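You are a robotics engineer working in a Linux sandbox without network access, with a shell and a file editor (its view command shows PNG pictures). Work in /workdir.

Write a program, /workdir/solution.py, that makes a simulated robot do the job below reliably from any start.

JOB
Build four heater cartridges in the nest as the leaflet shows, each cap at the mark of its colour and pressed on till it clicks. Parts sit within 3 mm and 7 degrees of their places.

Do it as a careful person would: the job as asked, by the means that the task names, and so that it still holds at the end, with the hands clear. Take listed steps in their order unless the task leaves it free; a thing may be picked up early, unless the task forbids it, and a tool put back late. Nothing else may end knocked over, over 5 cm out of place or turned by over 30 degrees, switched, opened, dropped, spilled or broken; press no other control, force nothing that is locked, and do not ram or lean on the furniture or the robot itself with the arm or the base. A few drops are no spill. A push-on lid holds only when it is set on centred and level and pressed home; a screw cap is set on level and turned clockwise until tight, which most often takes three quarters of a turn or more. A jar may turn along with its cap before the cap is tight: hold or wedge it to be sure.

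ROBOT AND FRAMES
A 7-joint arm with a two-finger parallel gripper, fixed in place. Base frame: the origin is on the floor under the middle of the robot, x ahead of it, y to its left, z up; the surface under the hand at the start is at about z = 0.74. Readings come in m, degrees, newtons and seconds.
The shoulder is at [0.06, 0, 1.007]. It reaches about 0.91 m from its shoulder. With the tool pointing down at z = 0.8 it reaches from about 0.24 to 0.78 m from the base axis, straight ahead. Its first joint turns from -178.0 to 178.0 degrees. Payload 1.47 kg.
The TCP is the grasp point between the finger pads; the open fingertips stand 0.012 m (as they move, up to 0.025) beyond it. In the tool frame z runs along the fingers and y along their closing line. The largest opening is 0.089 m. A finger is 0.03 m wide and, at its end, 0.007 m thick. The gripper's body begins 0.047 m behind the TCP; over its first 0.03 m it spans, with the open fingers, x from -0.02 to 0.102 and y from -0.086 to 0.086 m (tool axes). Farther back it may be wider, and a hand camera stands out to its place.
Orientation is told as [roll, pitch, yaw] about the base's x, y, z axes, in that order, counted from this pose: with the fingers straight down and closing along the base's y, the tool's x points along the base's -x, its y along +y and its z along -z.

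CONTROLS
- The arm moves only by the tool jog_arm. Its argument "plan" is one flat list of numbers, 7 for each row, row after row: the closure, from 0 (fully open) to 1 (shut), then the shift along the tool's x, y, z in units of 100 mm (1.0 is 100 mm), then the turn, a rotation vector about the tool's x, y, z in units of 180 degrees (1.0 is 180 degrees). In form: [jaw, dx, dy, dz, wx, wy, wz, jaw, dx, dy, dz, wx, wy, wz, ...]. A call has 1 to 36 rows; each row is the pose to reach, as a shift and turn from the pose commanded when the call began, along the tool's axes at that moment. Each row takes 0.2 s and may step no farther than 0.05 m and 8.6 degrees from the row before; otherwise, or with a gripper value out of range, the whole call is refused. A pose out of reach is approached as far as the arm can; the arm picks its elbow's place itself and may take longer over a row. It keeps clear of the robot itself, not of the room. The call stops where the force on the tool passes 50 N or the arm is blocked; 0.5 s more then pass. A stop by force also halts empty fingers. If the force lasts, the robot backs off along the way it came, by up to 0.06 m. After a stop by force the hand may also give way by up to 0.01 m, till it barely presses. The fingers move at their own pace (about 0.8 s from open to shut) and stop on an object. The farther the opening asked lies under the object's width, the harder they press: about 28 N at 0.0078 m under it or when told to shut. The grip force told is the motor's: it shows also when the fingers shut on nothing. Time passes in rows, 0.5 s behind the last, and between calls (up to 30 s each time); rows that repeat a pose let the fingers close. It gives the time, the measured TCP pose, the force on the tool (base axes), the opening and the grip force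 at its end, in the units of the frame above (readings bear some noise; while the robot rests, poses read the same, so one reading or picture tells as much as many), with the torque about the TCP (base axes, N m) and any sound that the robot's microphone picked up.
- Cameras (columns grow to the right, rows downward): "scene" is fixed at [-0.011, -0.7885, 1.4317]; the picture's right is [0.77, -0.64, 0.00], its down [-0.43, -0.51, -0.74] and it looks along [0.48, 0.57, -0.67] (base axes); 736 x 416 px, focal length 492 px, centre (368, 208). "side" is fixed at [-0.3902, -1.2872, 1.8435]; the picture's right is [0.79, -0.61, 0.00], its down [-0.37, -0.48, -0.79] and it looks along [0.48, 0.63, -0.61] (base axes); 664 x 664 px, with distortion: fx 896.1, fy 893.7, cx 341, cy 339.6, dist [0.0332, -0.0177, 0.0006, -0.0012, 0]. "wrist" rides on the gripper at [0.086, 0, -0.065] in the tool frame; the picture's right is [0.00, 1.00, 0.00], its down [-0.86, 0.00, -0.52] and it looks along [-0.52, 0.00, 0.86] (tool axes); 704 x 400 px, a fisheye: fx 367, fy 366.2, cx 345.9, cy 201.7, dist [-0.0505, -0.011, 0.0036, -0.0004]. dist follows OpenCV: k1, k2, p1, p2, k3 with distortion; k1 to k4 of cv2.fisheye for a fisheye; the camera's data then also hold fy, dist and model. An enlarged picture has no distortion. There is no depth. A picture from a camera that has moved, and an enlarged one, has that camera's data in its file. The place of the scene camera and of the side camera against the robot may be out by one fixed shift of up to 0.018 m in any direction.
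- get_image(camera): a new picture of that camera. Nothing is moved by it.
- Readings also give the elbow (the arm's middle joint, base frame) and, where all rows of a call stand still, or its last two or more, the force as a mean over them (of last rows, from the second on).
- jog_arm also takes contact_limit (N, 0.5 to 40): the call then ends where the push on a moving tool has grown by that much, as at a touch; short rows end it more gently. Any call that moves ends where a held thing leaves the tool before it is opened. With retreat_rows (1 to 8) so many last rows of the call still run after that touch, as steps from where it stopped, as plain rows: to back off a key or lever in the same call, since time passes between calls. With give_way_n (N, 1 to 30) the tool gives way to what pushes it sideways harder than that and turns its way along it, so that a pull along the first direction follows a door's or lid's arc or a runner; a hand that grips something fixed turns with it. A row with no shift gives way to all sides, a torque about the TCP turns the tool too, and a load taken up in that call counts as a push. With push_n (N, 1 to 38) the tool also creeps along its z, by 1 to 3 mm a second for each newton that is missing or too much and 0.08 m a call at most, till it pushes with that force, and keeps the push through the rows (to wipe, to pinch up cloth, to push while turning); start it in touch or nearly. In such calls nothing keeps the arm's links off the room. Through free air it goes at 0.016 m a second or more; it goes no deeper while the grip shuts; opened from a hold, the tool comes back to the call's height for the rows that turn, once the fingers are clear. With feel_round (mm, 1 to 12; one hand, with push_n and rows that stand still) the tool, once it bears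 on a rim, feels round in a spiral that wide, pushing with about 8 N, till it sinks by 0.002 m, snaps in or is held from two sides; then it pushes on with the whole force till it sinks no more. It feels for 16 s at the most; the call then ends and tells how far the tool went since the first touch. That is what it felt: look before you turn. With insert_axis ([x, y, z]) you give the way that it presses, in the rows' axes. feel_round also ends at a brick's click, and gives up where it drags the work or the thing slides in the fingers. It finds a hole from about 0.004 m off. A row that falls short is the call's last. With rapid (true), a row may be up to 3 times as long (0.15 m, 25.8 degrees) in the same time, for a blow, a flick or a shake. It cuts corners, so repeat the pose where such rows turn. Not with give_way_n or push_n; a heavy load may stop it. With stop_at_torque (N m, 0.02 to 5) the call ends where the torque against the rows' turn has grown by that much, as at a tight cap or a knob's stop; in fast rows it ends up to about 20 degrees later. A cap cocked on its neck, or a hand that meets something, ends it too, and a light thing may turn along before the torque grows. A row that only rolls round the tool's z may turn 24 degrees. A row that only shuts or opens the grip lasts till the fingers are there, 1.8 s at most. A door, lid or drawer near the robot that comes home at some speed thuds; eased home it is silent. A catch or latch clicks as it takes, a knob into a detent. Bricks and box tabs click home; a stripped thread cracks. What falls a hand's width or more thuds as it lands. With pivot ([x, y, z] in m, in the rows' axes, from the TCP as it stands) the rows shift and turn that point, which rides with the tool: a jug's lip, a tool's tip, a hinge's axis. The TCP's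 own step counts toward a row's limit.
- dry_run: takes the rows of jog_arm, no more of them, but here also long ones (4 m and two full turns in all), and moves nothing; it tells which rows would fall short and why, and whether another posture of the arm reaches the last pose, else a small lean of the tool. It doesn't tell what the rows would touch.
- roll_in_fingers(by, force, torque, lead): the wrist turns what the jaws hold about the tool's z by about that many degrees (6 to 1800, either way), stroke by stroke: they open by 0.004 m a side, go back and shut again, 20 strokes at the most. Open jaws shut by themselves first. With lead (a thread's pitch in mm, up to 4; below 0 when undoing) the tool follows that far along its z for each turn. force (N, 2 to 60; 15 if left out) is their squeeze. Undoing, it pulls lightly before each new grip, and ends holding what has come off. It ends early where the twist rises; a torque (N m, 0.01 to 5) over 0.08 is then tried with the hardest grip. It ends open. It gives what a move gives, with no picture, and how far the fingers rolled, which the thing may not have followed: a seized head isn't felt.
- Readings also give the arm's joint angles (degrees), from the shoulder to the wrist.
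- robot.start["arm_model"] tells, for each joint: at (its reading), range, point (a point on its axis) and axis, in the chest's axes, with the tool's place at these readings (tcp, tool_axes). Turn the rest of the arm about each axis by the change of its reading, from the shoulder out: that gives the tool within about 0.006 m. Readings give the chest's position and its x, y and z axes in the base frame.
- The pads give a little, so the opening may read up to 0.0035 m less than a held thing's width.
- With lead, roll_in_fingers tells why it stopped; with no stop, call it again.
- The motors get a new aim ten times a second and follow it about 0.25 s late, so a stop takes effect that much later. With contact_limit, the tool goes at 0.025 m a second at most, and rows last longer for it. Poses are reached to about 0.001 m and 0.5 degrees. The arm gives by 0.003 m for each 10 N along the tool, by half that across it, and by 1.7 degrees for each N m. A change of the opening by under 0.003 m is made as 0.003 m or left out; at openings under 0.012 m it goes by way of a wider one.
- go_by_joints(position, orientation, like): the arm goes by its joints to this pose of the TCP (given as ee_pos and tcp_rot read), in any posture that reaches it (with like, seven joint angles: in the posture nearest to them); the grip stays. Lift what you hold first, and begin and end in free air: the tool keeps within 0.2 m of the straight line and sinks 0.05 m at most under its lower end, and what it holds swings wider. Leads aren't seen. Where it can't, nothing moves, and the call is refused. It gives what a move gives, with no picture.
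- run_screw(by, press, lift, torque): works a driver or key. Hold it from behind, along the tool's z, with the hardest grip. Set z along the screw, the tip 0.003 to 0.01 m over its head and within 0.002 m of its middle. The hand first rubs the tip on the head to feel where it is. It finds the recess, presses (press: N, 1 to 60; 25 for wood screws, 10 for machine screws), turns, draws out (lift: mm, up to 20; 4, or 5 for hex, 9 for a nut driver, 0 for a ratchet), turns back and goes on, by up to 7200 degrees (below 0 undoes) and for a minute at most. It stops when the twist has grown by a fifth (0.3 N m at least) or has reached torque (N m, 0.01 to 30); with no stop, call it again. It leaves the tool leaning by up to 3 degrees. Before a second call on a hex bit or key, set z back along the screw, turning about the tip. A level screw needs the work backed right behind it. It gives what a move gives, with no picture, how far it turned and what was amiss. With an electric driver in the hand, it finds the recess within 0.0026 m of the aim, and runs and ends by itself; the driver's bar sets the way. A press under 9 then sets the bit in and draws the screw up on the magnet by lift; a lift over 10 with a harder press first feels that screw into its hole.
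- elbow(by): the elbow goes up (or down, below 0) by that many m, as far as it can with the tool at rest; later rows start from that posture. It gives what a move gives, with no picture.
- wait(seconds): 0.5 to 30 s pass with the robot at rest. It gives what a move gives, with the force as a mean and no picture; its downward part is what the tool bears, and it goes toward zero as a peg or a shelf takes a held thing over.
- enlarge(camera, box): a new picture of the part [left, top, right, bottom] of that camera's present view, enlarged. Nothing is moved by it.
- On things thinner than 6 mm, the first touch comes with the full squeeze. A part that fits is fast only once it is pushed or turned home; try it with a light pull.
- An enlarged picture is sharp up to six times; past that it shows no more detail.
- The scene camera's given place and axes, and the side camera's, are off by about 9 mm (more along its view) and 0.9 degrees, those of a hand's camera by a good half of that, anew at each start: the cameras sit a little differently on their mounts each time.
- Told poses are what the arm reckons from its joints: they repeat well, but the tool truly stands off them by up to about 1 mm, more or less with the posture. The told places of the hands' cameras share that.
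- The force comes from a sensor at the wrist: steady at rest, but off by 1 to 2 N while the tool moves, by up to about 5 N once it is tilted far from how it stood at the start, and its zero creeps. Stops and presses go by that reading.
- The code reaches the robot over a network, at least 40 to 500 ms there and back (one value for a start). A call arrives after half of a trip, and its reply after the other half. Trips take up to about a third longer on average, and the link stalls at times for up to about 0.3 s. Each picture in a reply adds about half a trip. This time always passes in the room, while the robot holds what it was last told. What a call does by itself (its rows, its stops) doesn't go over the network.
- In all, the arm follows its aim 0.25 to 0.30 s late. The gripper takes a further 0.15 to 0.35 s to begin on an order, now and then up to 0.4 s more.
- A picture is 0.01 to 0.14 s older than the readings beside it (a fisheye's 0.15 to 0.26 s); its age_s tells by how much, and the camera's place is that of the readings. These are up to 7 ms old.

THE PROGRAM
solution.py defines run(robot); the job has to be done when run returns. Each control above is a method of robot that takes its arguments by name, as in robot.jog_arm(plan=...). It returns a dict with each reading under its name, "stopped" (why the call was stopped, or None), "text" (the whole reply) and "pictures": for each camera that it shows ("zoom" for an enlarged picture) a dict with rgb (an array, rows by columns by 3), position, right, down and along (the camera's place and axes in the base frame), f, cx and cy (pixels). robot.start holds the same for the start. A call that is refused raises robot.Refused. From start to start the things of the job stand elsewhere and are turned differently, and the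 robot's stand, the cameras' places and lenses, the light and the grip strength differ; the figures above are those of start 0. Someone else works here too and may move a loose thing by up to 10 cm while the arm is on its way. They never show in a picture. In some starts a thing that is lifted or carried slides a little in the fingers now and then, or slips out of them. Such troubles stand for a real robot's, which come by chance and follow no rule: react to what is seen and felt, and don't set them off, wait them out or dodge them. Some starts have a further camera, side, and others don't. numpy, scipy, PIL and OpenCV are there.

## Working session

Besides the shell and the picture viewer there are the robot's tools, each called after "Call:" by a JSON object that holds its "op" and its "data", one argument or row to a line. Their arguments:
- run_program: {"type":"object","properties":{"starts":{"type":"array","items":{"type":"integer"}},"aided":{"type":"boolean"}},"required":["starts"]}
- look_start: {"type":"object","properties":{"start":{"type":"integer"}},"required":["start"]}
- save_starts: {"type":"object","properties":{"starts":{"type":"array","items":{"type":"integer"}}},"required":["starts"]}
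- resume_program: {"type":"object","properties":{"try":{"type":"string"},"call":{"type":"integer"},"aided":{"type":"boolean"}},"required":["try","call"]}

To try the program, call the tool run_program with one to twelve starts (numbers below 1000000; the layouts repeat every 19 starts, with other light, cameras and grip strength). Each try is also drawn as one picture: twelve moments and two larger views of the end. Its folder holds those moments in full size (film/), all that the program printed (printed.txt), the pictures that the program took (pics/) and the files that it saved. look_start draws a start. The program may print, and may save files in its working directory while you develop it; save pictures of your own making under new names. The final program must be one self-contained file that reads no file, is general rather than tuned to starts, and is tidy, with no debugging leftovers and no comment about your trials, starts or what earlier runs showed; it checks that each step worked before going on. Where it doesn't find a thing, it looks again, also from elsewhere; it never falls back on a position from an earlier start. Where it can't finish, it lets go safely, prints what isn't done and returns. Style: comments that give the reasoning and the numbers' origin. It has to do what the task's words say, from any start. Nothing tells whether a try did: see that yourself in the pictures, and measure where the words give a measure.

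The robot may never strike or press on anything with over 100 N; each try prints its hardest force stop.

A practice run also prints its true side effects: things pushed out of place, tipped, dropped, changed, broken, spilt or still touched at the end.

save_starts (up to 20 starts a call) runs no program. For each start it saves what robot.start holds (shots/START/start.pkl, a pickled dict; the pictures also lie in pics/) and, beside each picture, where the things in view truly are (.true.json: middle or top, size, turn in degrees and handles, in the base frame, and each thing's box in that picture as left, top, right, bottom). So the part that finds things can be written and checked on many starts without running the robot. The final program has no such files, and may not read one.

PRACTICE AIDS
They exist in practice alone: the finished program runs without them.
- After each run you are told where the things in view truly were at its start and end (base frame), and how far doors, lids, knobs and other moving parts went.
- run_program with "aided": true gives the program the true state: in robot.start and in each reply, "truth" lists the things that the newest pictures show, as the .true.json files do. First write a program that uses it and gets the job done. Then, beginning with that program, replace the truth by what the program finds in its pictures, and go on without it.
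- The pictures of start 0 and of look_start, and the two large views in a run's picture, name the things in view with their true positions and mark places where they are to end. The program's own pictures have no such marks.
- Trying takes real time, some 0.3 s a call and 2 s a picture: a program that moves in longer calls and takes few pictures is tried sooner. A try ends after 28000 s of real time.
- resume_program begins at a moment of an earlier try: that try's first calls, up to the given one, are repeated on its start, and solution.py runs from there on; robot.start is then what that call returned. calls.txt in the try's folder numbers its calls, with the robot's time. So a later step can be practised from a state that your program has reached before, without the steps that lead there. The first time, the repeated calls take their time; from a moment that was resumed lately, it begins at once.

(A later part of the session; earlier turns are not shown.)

```bash
cd /workdir && cat dev/p3_view.py dev/p4_nest.py
```

```text
# ---------------------------------------------------------------------------
# Pictures, and the fit of a part's outline to their edges
# ---------------------------------------------------------------------------
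# The wrist camera's told mount in the tool frame (columns: right, down, along).
CAMERA_AT = np.array([0.0863, 0.0, -0.0649])
CAMERA_AXES = np.array([[0, 1, 0], [-0.8557, 0, -0.5176], [-0.5176, 0, 0.8557]]).T


class View:
    """A wrist picture, with the camera's place corrected by the calibration."""

    def __init__(self, picture, mount_error, gap):
        self.picture, self.rgb, self.gap = picture, picture.get("rgb"), gap
        told = np.array([picture["right"], picture["down"], picture["along"]]).T
        self.tool_R = Rotation.from_matrix(told @ CAMERA_AXES.T).as_matrix()
        self.tool_p = np.array(picture["position"]) - self.tool_R @ CAMERA_AT
        self.edge_maps = {}
        self.in_the_way = []        # parts that are known to hide what lies behind them
        self.correct(mount_error)

    def correct(self, mount_error):
        self.eye = self.tool_p + self.tool_R @ (CAMERA_AT + mount_error[:3])
        self.axes = self.tool_R @ Rotation.from_rotvec(mount_error[3:]).as_matrix() @ CAMERA_AXES

    def project(self, points):
        """Columns and rows of points, with pixel centres at whole numbers."""
        pic = self.picture
        x, y, z = np.moveaxis((points - self.eye) @ self.axes, -1, 0)
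        if pic.get("model") == "fisheye":
            r = np.hypot(x, y) + 1e-12
            t = np.arctan2(r, z)
            scale = t * np.polyval([*pic["dist"][::-1], 1], np.minimum(t, 1.3) ** 2) / r
        else:
            scale = 1 / np.maximum(z, 1e-3)
        return np.stack([pic["cx"] - 0.5 + pic["f"] * scale * x,
                         pic["cy"] - 0.5 + pic.get("fy", pic["f"]) * scale * y], -1)

    def pixels_per_m(self, point):
        across = unit_vector(np.cross(point - self.eye, self.axes[:, 1])) * MM
        return np.linalg.norm(self.project(point + across) - self.project(point)) / MM

    def sample(self, points, image=None):
        """The picture's values where the points (rows by columns by 3) show."""
        uv = self.project(points).astype(np.float32)
        return cv2.remap(self.rgb if image is None else image, uv[..., 0], uv[..., 1], cv2.INTER_LINEAR)

    def shows(self, points):
        """Whether points lie in the picture and are not behind a finger."""
        uv = self.project(points)
        rows, columns = self.rgb.shape[:2]
        seen = np.all((uv > 2) & (uv < [columns - 3, rows - 3]), axis=-1)
        # The fisheye's image circle ends about 60 degrees off its axis.
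        seen &= unit_vector(points - self.eye) @ self.axes[:, 2] > np.cos(np.radians(57))
        start = (self.eye - self.tool_p) @ self.tool_R
        ray = (points - self.eye) @ self.tool_R + 1e-12
        for low, high in finger_boxes(self.gap):
            a, b = (low - start) / ray, (high - start) / ray
            enter, leave = np.minimum(a, b).max(-1), np.maximum(a, b).min(-1)
            seen &= ~((enter < leave) & (enter < 1) & (leave > 0))
        return seen

    def edges(self, blur):
        """Edge directions as (cos, sin) of the doubled angle, spread over blur pixels, and whether
        an edge could show there at all, which it can't in burnt-out white. All in thousandths.

        Thinned edges count alike whatever their contrast, so that light and
        shadow don't matter; clutter of mixed directions sums to nothing.
        """
        if "thin" not in self.edge_maps:
            # The square root lifts what lies in the hand's shadow.
            image = cv2.GaussianBlur(np.sqrt(self.rgb.astype(np.float32) + 4), (0, 0), 1.0)
            gx, gy = (cv2.Sobel(image, cv2.CV_32F, *order) for order in ((1, 0), (0, 1)))
            xx, yy, xy = (gx * gx).sum(2), (gy * gy).sum(2), (gx * gy).sum(2)
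            direction = np.dstack([xx - yy, 2 * xy])
            strength = np.sqrt(np.linalg.norm(direction, axis=2))
            normal = 0.5 * np.arctan2(2 * xy, xx - yy)
            rows, columns = np.indices(strength.shape, np.float32)
            ridge = np.ones(strength.shape, bool)
            for side in (-1, 1):
                ridge &= strength >= cv2.remap(strength, columns + side * np.cos(normal),
                                               rows + side * np.sin(normal), cv2.INTER_LINEAR)
            grain = np.median(strength) + 0.02
            weight = ridge * np.clip((strength / grain - 2) / 4, 0, 1)
            self.edge_maps["thin"] = (unit_vector(direction) * weight[..., None]).astype(np.float32)
        step = max(0, round(2 * np.log2(blur)))
        if step not in self.edge_maps:
            sigma = 2 ** (step / 2)
            spread = cv2.GaussianBlur(self.edge_maps["thin"], (0, 0), sigma) * (2.5 * sigma)
            unburnt = (cv2.blur(self.rgb, (3, 3)).min(2) < 246).astype(np.uint8)
            unburnt = cv2.dilate(unburnt, np.ones((2 * round(sigma) + 1,) * 2))
            self.edge_maps[step] = (1000 * np.dstack([spread, unburnt])).astype(np.int16)
        return self.edge_maps[step]

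    def busy(self):
        """How much edge there is round each pixel that does not run in one direction."""
        if "busy" not in self.edge_maps:
            self.edges(1)
            thin = self.edge_maps["thin"]
            self.edge_maps["busy"] = (cv2.GaussianBlur(np.linalg.norm(thin, axis=2), (0, 0), 8)
                                      - np.linalg.norm(cv2.GaussianBlur(thin, (0, 0), 8), axis=2))
        return self.edge_maps["busy"]


class Outline:
    """The edges that a shape shows in one view when it is near a given pose."""

    def __init__(self, shape, view, p, axis, spacing):
        self.view, self.least_shown = view, 500 if shape.white else 1000
        frame = self.frames(p[None], axis[None])[0]
        eye = frame @ (view.eye - p) / MM + [0, 0, shape.mark]
        points, tangents = [], []
        for place, radius in shape.rings:
            a = np.linspace(0, 2 * np.pi, max(12, int(2 * np.pi * radius * MM / spacing)), endpoint=False)
            points.append(np.c_[radius * np.cos(a), radius * np.sin(a), 0 * a + place])
            tangents.append(np.c_[-np.sin(a), np.cos(a), 0 * a])
        for low, high, radius in shape.barrels:
            if eye[0] > 1.5 * radius:
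                cos = radius / eye[0]
                length = (high - low) * MM * eye[0] / np.linalg.norm(eye - [0, 0, high])
                s = np.linspace(low, high, int(length / spacing) + 3)[1:-1]
                for sin in (np.sqrt(1 - cos ** 2), -np.sqrt(1 - cos ** 2)):
                    points.append(np.c_[0 * s + radius * cos, 0 * s + radius * sin, s])
                    tangents.append(np.tile(UP, (len(s), 1)))
        points, tangents = np.vstack(points), np.vstack(tangents)
        open_to_view = ~self.hidden(shape, points, eye)
        jaws = frame @ view.tool_R[:, 1]
        squash = np.eye(3) - (1 - shape.squash) * np.outer(jaws, jaws)
        local = (points[open_to_view] - [0, 0, shape.mark]) * MM @ squash
        world = p + local @ frame
        seen = view.shows(world)
        for other in view.in_the_way:
            axes = self.frames(other.pose.p[None], other.pose.axis[None])[0]
            seen &= ~self.hidden(other.shape, *((spot - other.pose.p) @ axes.T / MM + [0, 0, other.shape.mark]
                                                for spot in (world, view.eye)))
        self.share = seen.mean() if seen.size else 0
        self.local = local[seen]
        along = view.project(world[seen] + 0.1 * MM * tangents[open_to_view][seen] @ squash @ frame) \
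            - view.project(world[seen])
        doubled = 2 * np.arctan2(along[:, 1], along[:, 0]) + np.pi
        self.normals = np.c_[np.cos(doubled), np.sin(doubled)].astype(np.float32)
        self.scale = view.pixels_per_m(p)

    @staticmethod
    def hidden(shape, points, eye):
        """Whether a shape's barrels stand between these points and the eye, all in mm in its frame."""
        ray = eye - points
        ray[:, 2] += 1e-9
        nearest = -(points[:, :2] * ray[:, :2]).sum(1) / ((ray[:, :2] ** 2).sum(1) + 1e-9)
        hidden = np.zeros(len(points), bool)
        for low, high, radius in shape.barrels:
            # Shrunk a little, so that a barrel doesn't hide the edges on its own skin.
            ends = (np.array([[low + 0.5], [high - 0.5]]) - points[:, 2]) / ray[:, 2]
            first, last = np.maximum(ends.min(0), 0), ends.max(0)
            t = np.array([np.clip(nearest, first, np.maximum(first, last)), first, last])
            off_axis = np.linalg.norm(points[:, :2] + t[..., None] * ray[:, :2], axis=2)
            hidden |= (first < last) & (off_axis[0] < radius - 0.2) & (off_axis.max(0) >= shape.hollow)
        return hidden

    def frames(self, p, axis):
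        """Rows: toward the eye, sideways, along the axis."""
        side = unit_vector(np.cross(axis, self.view.eye - p + 1e-9))
        return np.stack(np.broadcast_arrays(np.cross(side, axis), side, axis), 1)

    def match(self, p, axis, blur):
        """For each pose, the share of the outline that lies on an edge running its way.
        Up to half of a white part's outline is excused where the picture is burnt out."""
        if self.share < 0.25:
            return np.zeros(len(p))
        points = p[:, None] + self.local @ self.frames(p, axis)
        cos, sin, unburnt = np.moveaxis(self.view.sample(points, self.view.edges(blur * self.scale)), -1, 0)
        hits = np.clip(cos * self.normals[:, 0] + sin * self.normals[:, 1], -300, 1000)
        return hits.mean(1) / np.maximum(unburnt.mean(1), self.least_shown)


@dataclass
class Pose:
    """Where a part's mark is, which way its top points, and how well that fits."""
    p: np.ndarray
    axis: np.ndarray
    fit: float = 0.0

    def end_for_end(self, shape):
        return Pose(self.p - 2 * shape.to_middle * self.axis, -self.axis, self.fit)


def refine(shape, views, pose, shifts, tips=(), reach=1.5 * MM):
    """The best pose near this one, free to shift along and to tip toward the given directions.

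    A random search that narrows from reach down to the picture's sharpness.
    """
    random = np.random.default_rng(0)
    p, axis = pose.p, pose.axis
    lever = max(shape.below / 2, shape.radius)
    moves = np.array([np.r_[d, 0, 0, 0] for d in shifts] + [np.r_[0, 0, 0, d] / lever for d in tips])
    spread = np.eye(len(moves)) * reach ** 2
    finest = max(0.12 * MM, 0.7 / views[0].pixels_per_m(p))
    for blur in np.geomspace(max(reach / 2, finest), finest, 2 + int(np.log2(max(reach / finest / 3, 1)))):
        outlines = [Outline(shape, view, p, axis, max(2 * blur, 0.8 * MM)) for view in views]
        for _ in range(4):
            draws = random.multivariate_normal(np.zeros(len(moves)), spread, 60 * len(moves))
            draws[0] = 0
            steps = draws @ moves
            ps, axes = p + steps[:, :3], unit_vector(axis + steps[:, 3:])
            scores = np.mean([outline.match(ps, axes, blur) for outline in outlines], axis=0)
            best = np.argsort(-scores)[:len(draws) // 10]
            p, axis = ps[best[:4]].mean(0), unit_vector(axes[best[:4]].mean(0))
            spread = 0.3 * spread + 0.7 * (draws[best].T @ draws[best]) / len(best) \
                + np.eye(len(moves)) * (blur / 8) ** 2
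    fits = [outline.match(p[None], axis[None], 0.2 * MM)[0] for outline in outlines]
    return Pose(p, axis, float(np.mean(fits)))


def search(shape, views, guesses, shifts, reach, step=1.0 * MM, keep=3):
    """The few best poses on a grid of shifts round each guess, for refine to start from."""
    ticks = np.arange(-int(reach / step), int(reach / step) + 1) * step
    grid = np.stack(np.meshgrid(*[ticks] * len(shifts)), -1).reshape(-1, len(shifts))
    grid = grid[np.linalg.norm(grid, axis=1) <= reach * 1.01] @ np.array(shifts)
    found = []
    for guess in guesses:
        outlines = [Outline(shape, view, guess.p, guess.axis, max(1.2 * step, 2 * MM)) for view in views]
        scores = np.mean([outline.match(guess.p + grid, guess.axis[None], 0.6 * step) for outline in outlines], 0)
        for _ in range(keep):
            i = np.argmax(scores)
            found.append(Pose(guess.p + grid[i], guess.axis, scores[i]))
            scores[np.linalg.norm(grid - grid[i], axis=1) < 2.5 * step] = -1
    return sorted(found, key=lambda pose: -pose.fit)[:keep]


def across(axis):
    """Two directions square to the axis, the first of them level."""
    level = unit_vector(np.cross(axis, UP)) if abs(axis[2]) < 0.999 else X
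    return level, np.cross(axis, level)


def best_fit(shape, views, starts, shifts=(X, Y, UP), tipping=True, reach=1.5 * MM):
    return max((refine(shape, views, start, shifts, across(start.axis) if tipping else (), reach)
                for start in starts), key=lambda pose: pose.fit)


def any_pose(shape, views, middle):
    """The best pose with the shape's middle near this point, whichever way it points. Each view
    is searched alone, as that needs no height; the other then tells how far along the sight it is."""
    axes = [heading(a, rise) for rise in range(-90, 91, 15)
            for a in np.arange(0, 360, 14 / (np.cos(np.radians(rise)) + 0.01))]
    guesses = [Pose(middle + shape.to_middle * axis, axis) for axis in axes]
    step = max(shape.radius / 5, 2 * MM)
    starts = [start for view in views for rough in search(shape, [view], guesses, (X, Y), 11 * step, step, keep=8)
              for start in search(shape, views, [rough], [unit_vector(view.eye - rough.p)], 50 * MM, 2 * MM, keep=1)]
    return best_fit(shape, views, sorted(starts, key=lambda pose: -pose.fit)[:10], reach=4 * MM)


# ---------------------------------------------------------------------------
# The nest's colour marks, and the calibration of the camera on them
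# ---------------------------------------------------------------------------
class Nest:
    """The nest, from the middle of its row of bores: back leads away from the robot, along to the right."""

    def __init__(self, middle, back, colours):
        self.middle, self.back, self.along = middle, back, np.cross(back, UP)
        self.bench = middle[2] - NEST_HEIGHT
        self.bores = {colour: middle + (i - 1.5) * PITCH * self.along for i, colour in enumerate(colours)}
        self.marks = {colour: bore - BORE_BEHIND_MARK * back + MARK_RISE * UP
                      for colour, bore in self.bores.items()}

    def point(self, along, back, height):
        return at_height(self.middle + along * self.along + back * self.back, self.bench + height)


def level_grid(centre, along, half_sizes, cell):
    """Points on a level rectangle: columns run along the given direction, rows to its left."""
    u, v = (np.arange(-half, half, cell) for half in half_sizes)
    return centre + u[None, :, None] * along + v[:, None, None] * np.cross(UP, along)


def hue_distance(hue, colour):
    return np.abs((hue.astype(int) - HUES[colour] + 90) % 180 - 90)


def colour_patches(view, grid, colour):
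    """The middles of patches that have this colour and a mark's size."""
    cell = np.linalg.norm(grid[0, 1] - grid[0, 0])
    image = view.sample(grid)
    hue, saturation, _ = cv2.split(cv2.cvtColor(cv2.GaussianBlur(image, (0, 0), 1), cv2.COLOR_RGB2HSV))
    found = []
    # Exposure decides how saturated a mark looks, so several levels are tried.
    for level in (140, 110, 80, 55):
        mask = (hue_distance(hue, colour) < 20) & (saturation > level)
        count, labels, stats, _ = cv2.connectedComponentsWithStats(mask.astype(np.uint8))
        for i in np.flatnonzero(np.abs(stats[:, 4] * cell ** 2 / MARK_AREA - 1) < 0.35):
            patch = labels == i
            sides = np.sqrt(12 * np.linalg.eigvalsh(np.cov(grid[patch][:, :2].T)))
            middle = grid[patch].mean(0)
            if (np.all(np.abs(sides - MARK_SIDES) < 4.5 * MM) and view.shows(grid[patch]).all()
                    and all(apart(middle, other) > 10 * MM for other in found)):
                found.append(middle)
    return found


def find_nest(view):
    """The nest, roughly, if the view shows the four marks in a row at the bores' pitch."""
    grid = level_grid(at_height(view.eye, BENCH + NEST_HEIGHT), X, (0.45, 0.45), 1 * MM)
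    patches = [colour_patches(view, grid, colour) for colour in HUES]
    for four in itertools.product(*patches):
        marks, middle = dict(zip(HUES, four)), np.mean(four, axis=0)
        back = unit_vector(np.cross(UP, np.linalg.svd(four - middle)[2][0]))
        back *= np.sign(back @ middle)
        colours = sorted(marks, key=lambda colour: marks[colour] @ np.cross(back, UP))
        nest = Nest(middle + BORE_BEHIND_MARK * back, back, colours)
        if all(apart(marks[colour], nest.marks[colour]) < 7 * MM for colour in marks):
            return nest
    return None


def mark_pixel(view, guess, along, colour):
    """Where a mark's middle is in the picture, to a fraction of a pixel."""
    near = colour_patches(view, level_grid(guess, along, (50 * MM, 40 * MM), 0.5 * MM), colour)
    if not near:
        return None
    grid = level_grid(near[0], along, MARK_SIDES[::-1] / 2 + 4 * MM, 0.25 * MM)
    image = view.sample(grid).astype(float)
    chroma = image - image.mean(2, keepdims=True)
    inside = np.median(chroma[32:-32, 32:-32], axis=(0, 1))
    around = np.median(np.r_[chroma[0], chroma[-1], chroma[:, 0], chroma[:, -1]], axis=0)
    share = (chroma - around) @ (inside - around) / np.sum((inside - around) ** 2)
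    weight = np.clip(2 * share - 0.5, 0, 1)[..., None]
    return view.project((grid * weight).sum((0, 1)) / weight.sum())


def calibrate(views, nest):
    """The camera's mount error and the nest's place that agree best with the marks in all views."""
    mount_error = np.zeros(6)
    for _ in range(3):
        seen = [(view, colour, mark_pixel(view, place, nest.along, colour))
                for view in views for colour, place in nest.marks.items()]
        seen = [sighting for sighting in seen if sighting[2] is not None]
        if len(seen) < 24:
            raise Trouble("the nest's marks show in too few pictures to calibrate the camera")

        def misses(x):
            for view in views:
                view.correct(x[:6])
            marks = Nest(x[6:9], heading(np.degrees(x[9])), list(nest.marks)).marks
            return np.concatenate([view.project(marks[colour]) - pixel for view, colour, pixel in seen])

        start = np.r_[mount_error, nest.middle, np.radians(azimuth(nest.back))]
        x = least_squares(misses, start, loss="soft_l1", f_scale=0.4, x_scale=MM).x
        scatter = np.median(np.abs(misses(x)))
        mount_error, nest = x[:6], Nest(x[6:9], heading(np.degrees(x[9])), list(nest.marks))
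    if scatter > 1.0:
        raise Trouble(f"the camera's calibration leaves {scatter:.1f} pixels of scatter")
    return mount_error, nest
```

```bash
cd /workdir && cat dev/p5_bench.py
```

```text
# ---------------------------------------------------------------------------
# The bench as seen from above: what stands how high, and where the parts lie
# ---------------------------------------------------------------------------
CELL = 2 * MM
HEIGHT_DOUBT = 12 * MM      # 2 mm of error in each of two views whose sights meet at 20 degrees


def disc(radius):
    size = 2 * round(radius / CELL) + 1
    return cv2.getStructuringElement(cv2.MORPH_ELLIPSE, (size, size))


def tidy(mask, operation, radius):
    return cv2.morphologyEx(mask.astype(np.uint8), operation, disc(radius)) > 0


def log_colours(view):
    return np.log(cv2.GaussianBlur(view.rgb, (0, 0), 1).astype(np.float32) + 8)


def surface_kinds(view, mat_colour):
    """For each pixel: bench mat, blue tray, dark grey, pale. Colours count against
    the mat's, which takes out the light's strength and cast."""
    red, green, blue = np.moveaxis(log_colours(view) - mat_colour, -1, 0)
    tray = (blue - green > 0.25) | ((blue > 0.42) & (red - blue < 0.12))
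    mat = (np.abs(red - green + 0.06) < 0.22) & (np.abs(blue - green) < 0.12) & (green < 0.4) & (green > -0.8)
    grey = ~mat & (green < 0.05) & (red - blue < 0.45)
    pale = (red > 0.55) & (red - blue > 0.12) & (red - blue < 0.8)
    return np.dstack([tidy(mat, cv2.MORPH_OPEN, 2 * CELL), tray, grey, pale]).astype(np.float32)


def shows_from_above(view, points):
    return view.shows(points) & (unit_vector(view.eye - points)[..., 2] > 0.6)


class Survey:
    """A map of the bench round the nest, made from a few wide pictures."""

    def __init__(self, views, nest, first=None):
        """first is the survey of the bench before anything was touched."""
        self.views, self.nest, self.first = views, nest, first or self
        self.grid = level_grid(nest.point(0.04, 0.03, 0), nest.along, (0.62, 0.4), CELL)
        along, back = ((self.grid - nest.middle) @ direction for direction in (nest.along, nest.back))
        near = level_grid(nest.point(0, 0, 0), nest.along, (0.15, 0.15), 5 * MM)
        mat_colour = np.median(np.vstack([view.sample(near, log_colours(view))[view.shows(near)]
                                          for view in views]), axis=0)
        self.layers = [np.dstack([surface_kinds(view, mat_colour), view.busy()]) for view in views]
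        self.levels = {}
        mat, blue, grey, pale, _ = self.level(0)
        # What stands up hides the mat behind it in some views, so a few sights of it are enough.
        self.mat = mat > 0.12
        self.trays = np.zeros(mat.shape, np.uint8)
        for outline in cv2.findContours(tidy(blue > 0.55, cv2.MORPH_OPEN, 3 * MM).astype(np.uint8),
                                        cv2.RETR_EXTERNAL, cv2.CHAIN_APPROX_SIMPLE)[0]:
            if cv2.contourArea(cv2.convexHull(outline)) * CELL ** 2 > 0.015:
                cv2.fillConvexPoly(self.trays, cv2.convexHull(outline), 1)
        self.trays = self.trays > 0
        # Anything wider than a part: the floor before the bench, a dark bar as high as
        # the nest, and behind them the cardboard boxes and the pale leaflet.
        others = tidy(~self.mat & ~self.trays, cv2.MORPH_OPEN, 12 * MM)
        if first:
            # What has turned up since is a stray part, unless it covers twice as much as a lying shell.
            new = ndimage.label(tidy(others & ~first.others, cv2.MORPH_OPEN, 4 * MM))[0]
            others &= first.others | (new > 0) & (np.bincount(new.ravel())[new] * CELL ** 2 > 0.004)
        self.others = others
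        self.floor = others & (back < -0.1)
        self.tall = tidy(others & (back > 0.07) & (grey < 0.5), cv2.MORPH_OPEN, 12 * MM)
        self.tall = ndimage.binary_fill_holes(tidy(self.tall, cv2.MORPH_CLOSE, 20 * MM))
        # The leaflet leans back: 0.26 m up within 0.08 m.
        leaflet = cv2.dilate(np.minimum(0.02 + 3.3 * CELL * np.cumsum(self.tall, 0), 0.27), np.ones((1, 21)))
        in_nest = (np.abs(along) < NEST_HALF_LENGTH) & (back > NEST_FRONT) & (back < NEST_BACK)
        bar = tidy(others & (grey > 0.5), cv2.MORPH_OPEN, 12 * MM)
        bar = cv2.dilate(bar.astype(np.uint8), np.ones((9, 9))) & ~self.mat & ~self.trays & ~self.floor
        mostly_pale = ndimage.uniform_filter(self.tall * (pale - 0.6), 41) > 0
        tabs = (np.abs(along) < NEST_HALF_LENGTH + 22 * MM) & (np.abs(back + 6 * MM) < 14 * MM)
        self.heights = np.full(mat.shape, nest.bench, np.float32)
        for place, height in ((tabs, NEST_TABS), (self.trays, TRAY_RIM),
                              (tidy(self.trays, cv2.MORPH_ERODE, 20 * MM), TRAY_FLOOR),
                              (in_nest | (bar > 0), NEST_HEIGHT), (self.tall, BOX_HEIGHT),
                              (self.tall & mostly_pale, leaflet)):
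            self.heights[place] = (nest.bench + height * place)[place]

    def level(self, height):
        """The share of the views that show each kind of surface at this height, and how busy it is."""
        step = round(height / (6 * MM))
        if step not in self.levels:
            grid = (self.grid + step * 6 * MM * UP)[::2, ::2]
            total, count = 0, 1e-3
            for view, layers in zip(self.views, self.layers):
                shown = shows_from_above(view, grid)[..., None]
                total, count = total + shown * view.sample(grid, layers), count + shown
            rows, columns = np.indices(self.grid.shape[:2], np.float32) / 2
            self.levels[step] = np.moveaxis(cv2.remap((total / count).astype(np.float32), columns, rows,
                                                      cv2.INTER_LINEAR, borderMode=cv2.BORDER_REPLICATE), -1, 0)
        return self.levels[step]

    def cells(self, points):
        """Rows and columns of the map under these points."""
        offset = (points - self.grid[0, 0]) / CELL
        return tuple(np.clip(np.rint(offset @ direction).astype(int), 0, size - 1)
                     for direction, size in zip((self.nest.back, self.nest.along), self.heights.shape))

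    def room_over(self, floor, height):
        """Where a thing could be at this height over ground that is about as high as the floor."""
        lowest, highest = (extreme(self.heights, 13) - self.nest.bench
                           for extreme in (ndimage.minimum_filter, ndimage.maximum_filter))
        return ~self.tall & ~self.floor & (lowest < floor + height) & (highest > floor - TRAY_RIM)

    def newcomers(self):
        """Places where something has turned up since the first survey, which had about the same views."""
        found, near = [], np.ones((3, 3))
        for floor in (0, NEST_HEIGHT):
            grid, total, count = self.grid + (floor + 10 * MM) * UP, 0, 1e-3
            for view, earlier, layers in zip(self.views, self.first.views, self.layers):
                shown = shows_from_above(view, grid) & earlier.shows(grid)
                now, then = (each.sample(grid, log_colours(each)) for each in (view, earlier))
                then += np.median((now - then)[shown], axis=0)
                # Grain changes a colour by a few percent. Bare ground is where a part has gone.
                changed = np.maximum(now - cv2.dilate(then, near), cv2.erode(then, near) - now).max(2) > 0.15
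                mat, blue, _, _, busy = np.moveaxis(view.sample(grid, layers), -1, 0)
                total, count = total + (shown & changed & ((mat + blue < 0.5) | (busy > 0.03))), count + shown
            share = ndimage.gaussian_filter(total / count, 5 * MM / CELL) * self.room_over(floor, 10 * MM)
            peaks = (share == ndimage.maximum_filter(share, 21)) & (share > 0.25) & (count > 2)
            found += zip(share[peaks], grid[peaks])
        return [spot for _, spot in sorted(found, key=lambda pair: -pair[0])]

    def spots(self, floor, height, upright):
        """Places over such a floor where edges of many directions meet in all views, as at a small part."""
        mat, blue, grey, _, busy = self.level(floor + height)
        room = self.room_over(floor, height)
        if not upright:
            # A lying part takes many more trials, so only what differs from its ground is tried.
            ground = mat + grey * (self.heights > self.nest.bench + 0.02) + blue * self.trays * (busy < 0.06)
            room &= tidy(ground < 0.45, cv2.MORPH_DILATE, 4 * MM)
        busy = busy * room
        return self.grid[(busy == ndimage.maximum_filter(busy, 13)) & (busy > 0.025)] + (floor + height) * UP

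    def best_views(self, point):
        """The three nearest views that show all round the point."""
        around = point + 25 * MM * np.array([X, -X, Y, -Y])
        views = [view for view in self.views if view.shows(around).all()]
        return sorted(views, key=lambda view: np.linalg.norm(view.eye - point))[:3]

    def clearance(self, shape, pose, extreme):
        """How high a part in this pose is over the ground, whose steps are only known to 6 mm."""
        points, radii = shape.spine(pose.p, pose.axis)
        ground = extreme(np.where(self.floor, 0, self.heights), 7)[self.cells(points)]
        return (points[:, 2] - radii * np.linalg.norm(pose.axis[:2]) - ground).min()

    def rests(self, shape, pose):
        """Whether a part in this pose would lie on something, neither in it nor in the air."""
        return (self.clearance(shape, pose, ndimage.minimum_filter) > -HEIGHT_DOUBT
                and self.clearance(shape, pose, ndimage.maximum_filter) < HEIGHT_DOUBT)

    def settled(self, shape, pose):
        """The pose set down on the ground, if it is about there."""
        drop = self.clearance(shape, pose, ndimage.minimum_filter)
        return replace(pose, p=pose.p - drop * UP) if abs(drop) < HEIGHT_DOUBT else pose

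    def find(self, shape, rises, floors, taken, least_fit):
        """The poses of a shape at about these elevations that the views agree on best."""
        rough = []
        for rise, floor in itertools.product(rises, floors):
            upright = abs(rise) == 90
            axes = [np.sign(rise) * UP] if upright else [heading(a, rise) for a in range(0, 360, 15)]
            for spot in self.spots(floor, shape.over_lowest(rise), upright):
                views = self.best_views(spot)
                if len(views) > 1 and not any(part.covers(spot) for part in taken):
                    guesses = [Pose(spot, axis) for axis in axes]
                    starts = search(shape, views[:2], guesses, (X, Y), 16 * MM, 2.5 * MM, keep=2 - upright)
                    rough += [(start, views, upright) for start in starts]
        found, tried = [], []
        for start, views, upright in sorted(rough, key=lambda trial: -trial[0].fit):
            # At most three trials to a place, so that one thing doesn't use them all up.
            if len(tried) < 20 + 4 * len(rises) and sum(apart(start.p, p) < 20 * MM for p in tried) < 3:
                tried.append(start.p)
                pose = best_fit(shape, views, [start], tipping=not upright, reach=3 * MM)
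                if pose.fit > least_fit and self.rests(shape, pose):
                    colour = cap_colour(views[0], pose) if shape is CAP else ""
                    found.append(Part(shape, self.settled(shape, pose), colour))
        distinct = []
        for part in sorted(found, key=lambda part: -part.pose.fit):
            if not any(other.covers(part.middle) for other in distinct + taken):
                distinct.append(part)
        return distinct

    def ready_parts(self, shape, taken):
        """Parts that lie as they were laid out. True ones fit by 0.4 to 0.8 in these wide views."""
        rises = (90, -90) if shape in (CAP, CONTACT) else [shape.rise]
        return self.find(shape, rises, [TRAY_FLOOR / 2], taken, 0.35)

    def suspects(self, shape, taken):
        """What might be a part in any other pose: toppled, upside down, leaning or on the nest."""
        rises = (90, shape.toppled, *((-20, 25, 37, 48, 60) if shape is UNIT else (25, -90)))
        return self.find(shape, rises, (TRAY_FLOOR / 2, NEST_HEIGHT), taken, 0.2)

    def slim(self):
        """Frees the memory that only the search for parts needs."""
        self.layers = self.levels = None
        for view in self.views:
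            view.edge_maps.clear()


@dataclass(eq=False)
class Part:
    shape: Shape
    pose: Pose
    colour: str = ""

    @property
    def middle(self):
        return self.pose.p - self.shape.to_middle * self.pose.axis

    @property
    def upright(self):
        return self.pose.axis[2] > 0.99

    def covers(self, point):
        points, radii = self.shape.spine(self.pose.p, self.pose.axis)
        return bool(np.any(apart(points, point) < radii + 6 * MM))


def looks_open(view, pose):
    """Whether a shell shows its open end, whose inside is less than half as bright as its rim.
    In glare the rim can't get brighter than white, so a tenth less has to do."""
    circle = np.array([heading(a)[:2] for a in range(0, 360, 5)]) @ np.array(across(pose.axis))
    inside, rim = (np.median(view.sample(points).mean(2)[view.shows(points)])
                   for points in (pose.p + np.reshape(radii, (-1, 1, 1)) * MM * circle for radii in ((3, 7, 11), 14)))
    print(f"    open? {inside:.0f} {rim:.0f}") #DEV
    return inside < 0.9 * rim


def cap_colour(view, pose):
    """By the hue of the cap's body, halfway between its hole and its edge as the camera sees it."""
    side = unit_vector(np.cross(pose.axis, view.eye - pose.p))
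    points = np.array([[pose.p - depth * MM * pose.axis + aside * MM * side
                        for depth in (2, 4, 6) for aside in (-12, -11, -10, 10, 11, 12)]])
    colour = np.median(view.sample(points), axis=1, keepdims=True).astype(np.uint8)
    hue = cv2.cvtColor(colour, cv2.COLOR_RGB2HSV)[0, 0, 0]
    return min(HUES, key=lambda name: hue_distance(hue, name))
```

```bash
cd /workdir && cat dev/p6_plan.py
```

```text
# ---------------------------------------------------------------------------
# Choosing how to hold a part, and from where to take and to bring it
# ---------------------------------------------------------------------------
@lru_cache(maxsize=64)
def hand_points(gap):
    """Points on the fingers, and on the rest of the hand, in the tool frame.

    The fingers thicken from their 7 mm ends; knuckles, housing and camera follow the task's figures.
    """
    tip = fingertip(gap)
    fingers = [(x, side * (gap / 2 + share * (7 * MM + back / 4)), tip - back)
               for x in np.linspace(-FINGER_HALF_WIDTH, FINGER_HALF_WIDTH, 7) for side in (-1, 1)
               for share, back in ((0, 0), (1, 0), (1, 0.012), (1, 0.025), (1, 0.04))]
    knuckles = 0.05 + 0.4 * gap
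    slabs = (((-0.017, 0.017), gap / 2 + 0.03, tip - 0.055), ((-0.02, 0.02), knuckles, -0.045),
             ((0.02, 0.104), 0.045, -0.047), ((0.104, 0.104), 0.045, -0.085),
             ((-0.03, 0.03), 0.052, -0.085), ((-0.04, 0.04), 0.052, -0.11))
    body = [(x, y, z) for xs, half, z in slabs for x in np.linspace(*xs, 2 + int((xs[1] - xs[0]) / 0.02))
            for y in np.linspace(-half, half, 2 + int(half / 0.008))]
    wrist = [0.045 * heading(a) + z * UP for a in range(0, 360, 20) for z in (-0.14, -0.17, -0.2, -0.24, -0.28)]
    return np.array(fingers), np.array(body + wrist)


class Room:
    """The survey's heights with the parts drawn in, to tell how crowded a pose of the hand is."""
    # (clearance, cost of having less): the fingers are set to a millimetre, the body is only known roughly.
    FINGER_MARGINS = ((2 * MM, np.inf), (4 * MM, 1.0), (6 * MM, 0.3))
    BODY_MARGINS = ((6 * MM, np.inf), (12 * MM, 1.0), (20 * MM, 0.4))

    def __init__(self, survey, parts):
        self.survey = survey
        tops = np.zeros_like(survey.heights)
        discs = [(point[2] + radius * np.linalg.norm(part.pose.axis[:2]), radius, *survey.cells(point))
                 for part in parts for point, radius in zip(*part.shape.spine(part.pose.p, part.pose.axis))]
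        for top, radius, row, column in sorted(discs):
            cv2.circle(tops, (int(column), int(row)), round(radius / CELL), float(top), -1)
        self.heights = np.maximum(survey.heights, tops)
        self.ceiling = self.heights[~survey.tall].max()
        self.grown = {margin: cv2.dilate(self.heights, disc(margin))
                      for margin, _ in self.FINGER_MARGINS + self.BODY_MARGINS}

    def crowding(self, points, margins):
        """A cost for each set of points (sets by points by 3)."""
        cells, cost = self.survey.cells(points), np.zeros(len(points))
        for margin, price in margins:
            # Heights are known better than outlines, so a little over half the margin does from above.
            cost[(points[..., 2] - 0.6 * margin < self.grown[margin][cells]).any(1)] += price
        return cost

    def hand_crowding(self, p, R, gap):
        return sum(self.crowding(p[:, None] + points @ R.transpose(0, 2, 1), margins)
                   for points, margins in zip(hand_points(gap), (self.FINGER_MARGINS, self.BODY_MARGINS)))

    def free_spots(self, shoulder, count=4):
        """Flat, empty places within easy reach, the roomiest first."""
        survey = self.survey
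        flat = cv2.morphologyEx(self.heights, cv2.MORPH_GRADIENT, np.ones((3, 3))) < 1 * MM
        flat &= (survey.mat | survey.trays) & (self.heights < survey.nest.bench + 2 * TRAY_FLOOR)
        room = np.minimum(CELL * ndimage.distance_transform_edt(flat), 0.08)
        room -= np.maximum(0, np.abs(apart(survey.grid, shoulder) - 0.48) - 0.06) / 3
        spots = []
        for _ in range(count):
            cell = np.unravel_index(np.argmax(room), room.shape)
            spots.append(at_height(survey.grid[cell], self.heights[cell]))
            room[apart(survey.grid, spots[-1]) < 0.07] -= 0.03
        return spots


class Passage:
    """How the hand, with what it holds, gets over the things on the bench."""

    def __init__(self, room, arm, load):
        self.room, self.arm = room, arm
        self.points = np.vstack([*hand_points(round(arm.gap, 3)), *load])

    def raised(self, ps, Rs, lift):
        """The places moved up till the whole hand is that far over all but the boxes and the leaflet."""
        return np.c_[ps[:, :2], np.maximum(ps[:, 2], self.room.ceiling + lift - (Rs[:, 2] @ self.points.T).min(1))]

    def ends(self, p, R, lift):
        return self.raised(np.array([self.arm.p, p]), np.array([self.arm.R, R]), lift)

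    def clear(self, ps, Rs):
        """Whether the way is nowhere more crowded than at its ends."""
        costs = self.room.crowding(ps[:, None] + self.points @ Rs.transpose(0, 2, 1), Room.BODY_MARGINS)
        return costs.max() <= max(costs[0], costs[-1])

    def swing(self, p, R):
        """The lowest safe way by the joints to over a pose: its start, its end and the posture there."""
        arm = self.arm
        for lift in (15 * MM, 40 * MM, 80 * MM, 120 * MM):
            start, end = self.ends(p, R, lift)
            (q,), (strain,), _ = arm.model.solve(end[None], R[None])
            ps, Rs = arm.joint_path(q)
            ps += np.linspace(start - arm.p, np.zeros(3), len(ps))
            # Where the wrist turns over, the hand strays farther from the even path.
            spare = 38 * MM if np.abs(q - arm.joints)[4:6].max() > 1 else 8 * MM
            if strain < np.inf and np.all(self.raised(ps, Rs, spare) == ps) and self.clear(ps, Rs):
                return start, end, q
        return None


@dataclass
class Hold:
    """A part's mark and axis in the tool frame, and the openings that go with that."""
    p: np.ndarray
    axis: np.ndarray
    width: float
    opening: float
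    cost: float = 0.0
    usual: bool = False     # whether the part can go into its place from it

    @property
    def tilt(self):
        return np.degrees(np.arctan2(self.axis[0], -self.axis[2]))

    def tool_poses(self, pose):
        """The tool's poses that have the part in this pose: all turns about its axis, fingers not upward."""
        frames = [np.column_stack([*across(axis), axis]) for axis in (pose.axis, self.axis)]
        R = frames[0] @ Rotation.from_euler("z", np.arange(0, 360, 10), degrees=True).as_matrix() @ frames[1].T
        R = R[R[:, 2, 2] < 0.1]
        return pose.p - R @ self.p, R

    def tool_pose_near(self, pose, R):
        """The tool's pose that has the part in this pose, turned as little as can be from R."""
        now = R @ self.axis
        R = turn(np.cross(now, pose.axis) + 1e-12, angle_between(now, pose.axis)) @ R
        return pose.p - R @ self.p, R


def rim_holds(shape, tilt, askew=0, grip=0):
    """Holds across the axis, with the part's top tilted from the wrist toward the camera.

    Less deep, off the fingers' middle or less wide open costs more, but fits a tighter spot.
    """
    place, depth, width = np.array(shape.grips[grip]) * MM
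    if tilt and width < 2 * shape.radius - MM:
        return []       # the pads' corners would close on a wider piece
    axis = -heading(-tilt, askew)[[1, 2, 0]]
    usual = not askew and not grip and (-35 < tilt < 95 if shape is UNIT else abs(tilt) < 25)
    holds = [Hold(np.array([aside, 0, fingertip(width) - share * depth]) + (shape.below - place) * axis, axis, width,
                  width + play + 0.3 * abs(askew) * MM,
                  2 * (1 - share) + 0.06 * abs(aside) / MM + 0.4 * (play < 10 * MM) + 0.05 * abs(askew), usual)
             for share in (1, 0.75, 0.5) for aside in np.array([0, -4, 4, -8, 8]) * MM for play in (12 * MM, 6 * MM)]
    # The gripper's body begins 47 mm behind the TCP.
    points, radii = shape.spine(holds[0].p, axis)
    return holds if (points[:, 2] - radii * abs(axis[0])).min() > -36 * MM else []


def face_holds(side):
    """A unit pinched by the two faces of its 8.7 mm disc, clear above the square shank's 6.4 mm
    corners. It serves beside a wall and at full stretch, but only to lay the unit elsewhere."""
    return [Hold(np.array([aside, 0, fingertip(8.7 * MM) + 7.5 * MM]), side * Y, 8.7 * MM, 19 * MM,
                 0.8 + 0.06 * abs(aside) / MM) for aside in np.array([0, -6, 6]) * MM]


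def way_out(R):
    """Upward in the plane of the pads, so that the fingers slide off a part without pushing it."""
    return unit_vector(UP - R[2, 1] * R[:, 1])


def seated_pose(shape, bore):
    return Pose(bore + shape.seat * MM * UP, UP)


def release_height(shape, hold, bore):
    """How low the mark can be brought: to its seat, or till the fingers are 1.5 mm over the shell's rim."""
    rim = bore[2] + (SHELL.seat * MM if shape in (WICK, UNIT) else 0)
    fingers = (hand_points(hold.width)[0] - hold.p) @ hold.axis
    return max(bore[2] + shape.seat * MM, rim + 1.5 * MM - fingers.min())


@dataclass
class Reach:
    """A pose of the tool with a hold, and what it costs in strain and crowding."""
    cost: float
    hold: Hold = None
    p: np.ndarray = None
    R: np.ndarray = None


class Planner:
    """Finds the cheapest way to get a part from where it lies into its bore."""
    DETOUR = 3.0        # the cost of laying a part down and taking it anew

    def __init__(self, model, survey, parts, failures):
        self.model, self.parts, self.failures = model, parts, failures
        self.room = Room(survey, parts)

    def strain(self, p, R):
        """Of the worse of the pose and the one above it from which it is approached."""
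        above = np.maximum(self.room.ceiling + 0.06 - p[:, 2], 0.04)[:, None] * UP
        _, strain, wrist = self.model.solve(np.r_[p, p + above], np.r_[R, R])
        # The wrist is about 60 mm in radius and must pass over things as high as the nest.
        strain[wrist[:, 2] < self.room.survey.nest.bench + 0.11] = np.inf
        return strain.reshape(2, -1).max(0)

    def cheapest(self, groups):
        """The best of each group of reaches, once the arm's strain is counted in."""
        groups = [[reach for reach in group if reach.cost < np.inf] for group in groups]
        reaches = [reach for group in groups for reach in group]
        if reaches:
            strains = self.strain(np.array([r.p for r in reaches]), np.array([r.R for r in reaches]))
            for reach, strain in zip(reaches, strains):
                reach.cost += strain
        return [min(group, key=lambda reach: reach.cost, default=Reach(np.inf)) for group in groups]

    def priced(self, room, hold, p, R, costs):
        """These poses of the tool as reaches. Crowding and a lean of the hand add to their
        costs, and so does being within 20 mm and 25 degrees of a reach that has failed."""
        costs = costs + room.hand_crowding(p, R, hold.opening) + 2.5 * (1 + R[:, 2, 2]) ** 2
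        for failed in self.failures:
            costs = costs + 2 * ((apart(p, failed.p) < 20 * MM) & ((R * failed.R).sum((1, 2)) > 2.8))
        return [Reach(cost, hold, *tool) for cost, *tool in zip(costs, p, R)]

    def reaches(self, holds, pose):
        """For each turn of the tool about the part's axis, the hold of these that fits best."""
        table = [self.priced(self.room, hold, *hold.tool_poses(pose), hold.cost) for hold in holds]
        return [min(column, key=lambda reach: reach.cost) for column in zip(*table)]

    def insertions(self, shape, holds, bore):
        """For each hold, the best reach that brings the part into this bore."""
        room = Room(self.room.survey, [part for part in self.parts if apart(part.pose.p, bore) > 3 * MM])
        lowest = [Pose(at_height(bore, release_height(shape, hold, bore)), UP) for hold in holds]
        return self.cheapest(self.priced(room, replace(hold, opening=hold.width + 10 * MM), *hold.tool_poses(pose), 0)
                             for hold, pose in zip(holds, lowest))

    def picks(self, families, pose):
        return [pick for pick in self.cheapest(self.reaches(holds, pose) for holds in families) if pick.cost < np.inf]

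    def plan(self, part, bore):
        """How to take the part, and the reach that lays it down first if that is needed."""
        shape = part.shape
        if part.upright:
            plain, = self.cheapest([self.reaches(rim_holds(shape, 0), part.pose)])
            if plain.cost < self.DETOUR:
                return plain, None
        # No tilt is open that has the wrist lower than the part.
        rise = 90 - angle_between(part.pose.axis, UP)
        tilts = [tilt for tilt in range(-180, 180, 10) if abs(abs(tilt) - 90 + rise) < 80]
        picks = self.picks([rim_holds(shape, tilt, grip=grip) for tilt in tilts for grip in range(len(shape.grips))]
                           + ([face_holds(1), face_holds(-1)] if shape is UNIT else []), part.pose)
        # Friction holds a part that is taken askew, well enough to lay it elsewhere.
        for askew in (12, 24):
            picks = picks or self.picks([rim_holds(shape, tilt, side * askew, len(shape.grips) - 1)
                                         for tilt in tilts for side in (-1, 1)], part.pose)
        if not picks:
            raise Trouble(f"there is no room or reach to take the {shape.name}")
        # Only a unit goes in from lying. The rest are stood up, which also shows a shell's open end.
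        direct = [pick for pick in picks if pick.hold.usual and (shape is UNIT or rise > 45)]
        insertions = self.insertions(shape, [pick.hold for pick in direct], bore)
        options = [(pick.cost + insertion.cost, pick, None) for pick, insertion in zip(direct, insertions)]
        lies = None
        for pick in sorted(picks, key=lambda pick: pick.cost):
            if pick.cost + self.DETOUR + 1.5 < min((option[0] for option in options), default=np.inf):
                lies = lies or self.lies(shape)
                laying = self.laying(pick.hold, lies)
                options.append((pick.cost + laying.cost + self.DETOUR, pick, laying))
        cost, pick, laying = min(options, key=lambda option: option[0])
        if cost == np.inf:
            raise Trouble(f"no hold on the {shape.name} leads to its place")
        return pick, laying

    def lies(self, shape):
        """Ways to let a part go on a free spot: the spot, the part's pose and the cost of going on from there."""
        lies, directions = [], range(0, 360, 30)
        for spot in self.room.free_spots(self.model.shoulder):
            def resting(direction, rise):
                return Pose(spot + shape.over_lowest(rise) * UP, heading(direction, rise))

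            # Lying on its side a part is best taken with the fingers leaning 15 degrees toward its foot.
            lying = [resting(direction, shape.toppled) for direction in directions]
            holds = rim_holds(shape, 75 - shape.toppled, grip=len(shape.grips) - 1)[::4]
            onward = self.cheapest(self.reaches(holds, pose) for pose in lying)
            last_resort = 0 if shape is UNIT else 4 * self.DETOUR
            lies += [(spot, pose, reach.cost + last_resort) for pose, reach in zip(lying, onward)]
            if shape is not UNIT:
                onward, = self.cheapest([self.reaches(rim_holds(shape, 0)[::4], resting(0, 90))])
                lies.append((spot, resting(0, 90), onward.cost))
                # Let go aslant, it settles on its foot as long as its middle is over that.
                toppling = np.degrees(np.arctan2(shape.radius, shape.to_middle))
                lies += [(spot, resting(direction, 90 - share * toppling), onward.cost + 6 * share ** 2)
                         for direction in directions for share in (0.5, 0.75)]
        return lies

    def laying(self, hold, lies):
        """The reach that lets a held part go in the best of these ways, from 2 mm up."""
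        reaches = []
        for spot, pose, cost in lies:
            p, R = hold.tool_poses(pose)
            # Where the fingers' corners reach lower than the part, it has to drop a little.
            corners = p[:, 2] + (R[:, 2] @ hand_points(hold.opening)[0].T).min(1)
            drop = np.maximum(spot[2] + 2 * MM - corners, 0)
            reaches += self.priced(self.room, hold, p + (2 * MM + drop)[:, None] * UP, R,
                                   cost + np.where(drop < 18 * MM, 0.3 * drop / MM, np.inf))
        return self.cheapest([sorted(reaches, key=lambda reach: reach.cost)[:150]])[0]
```

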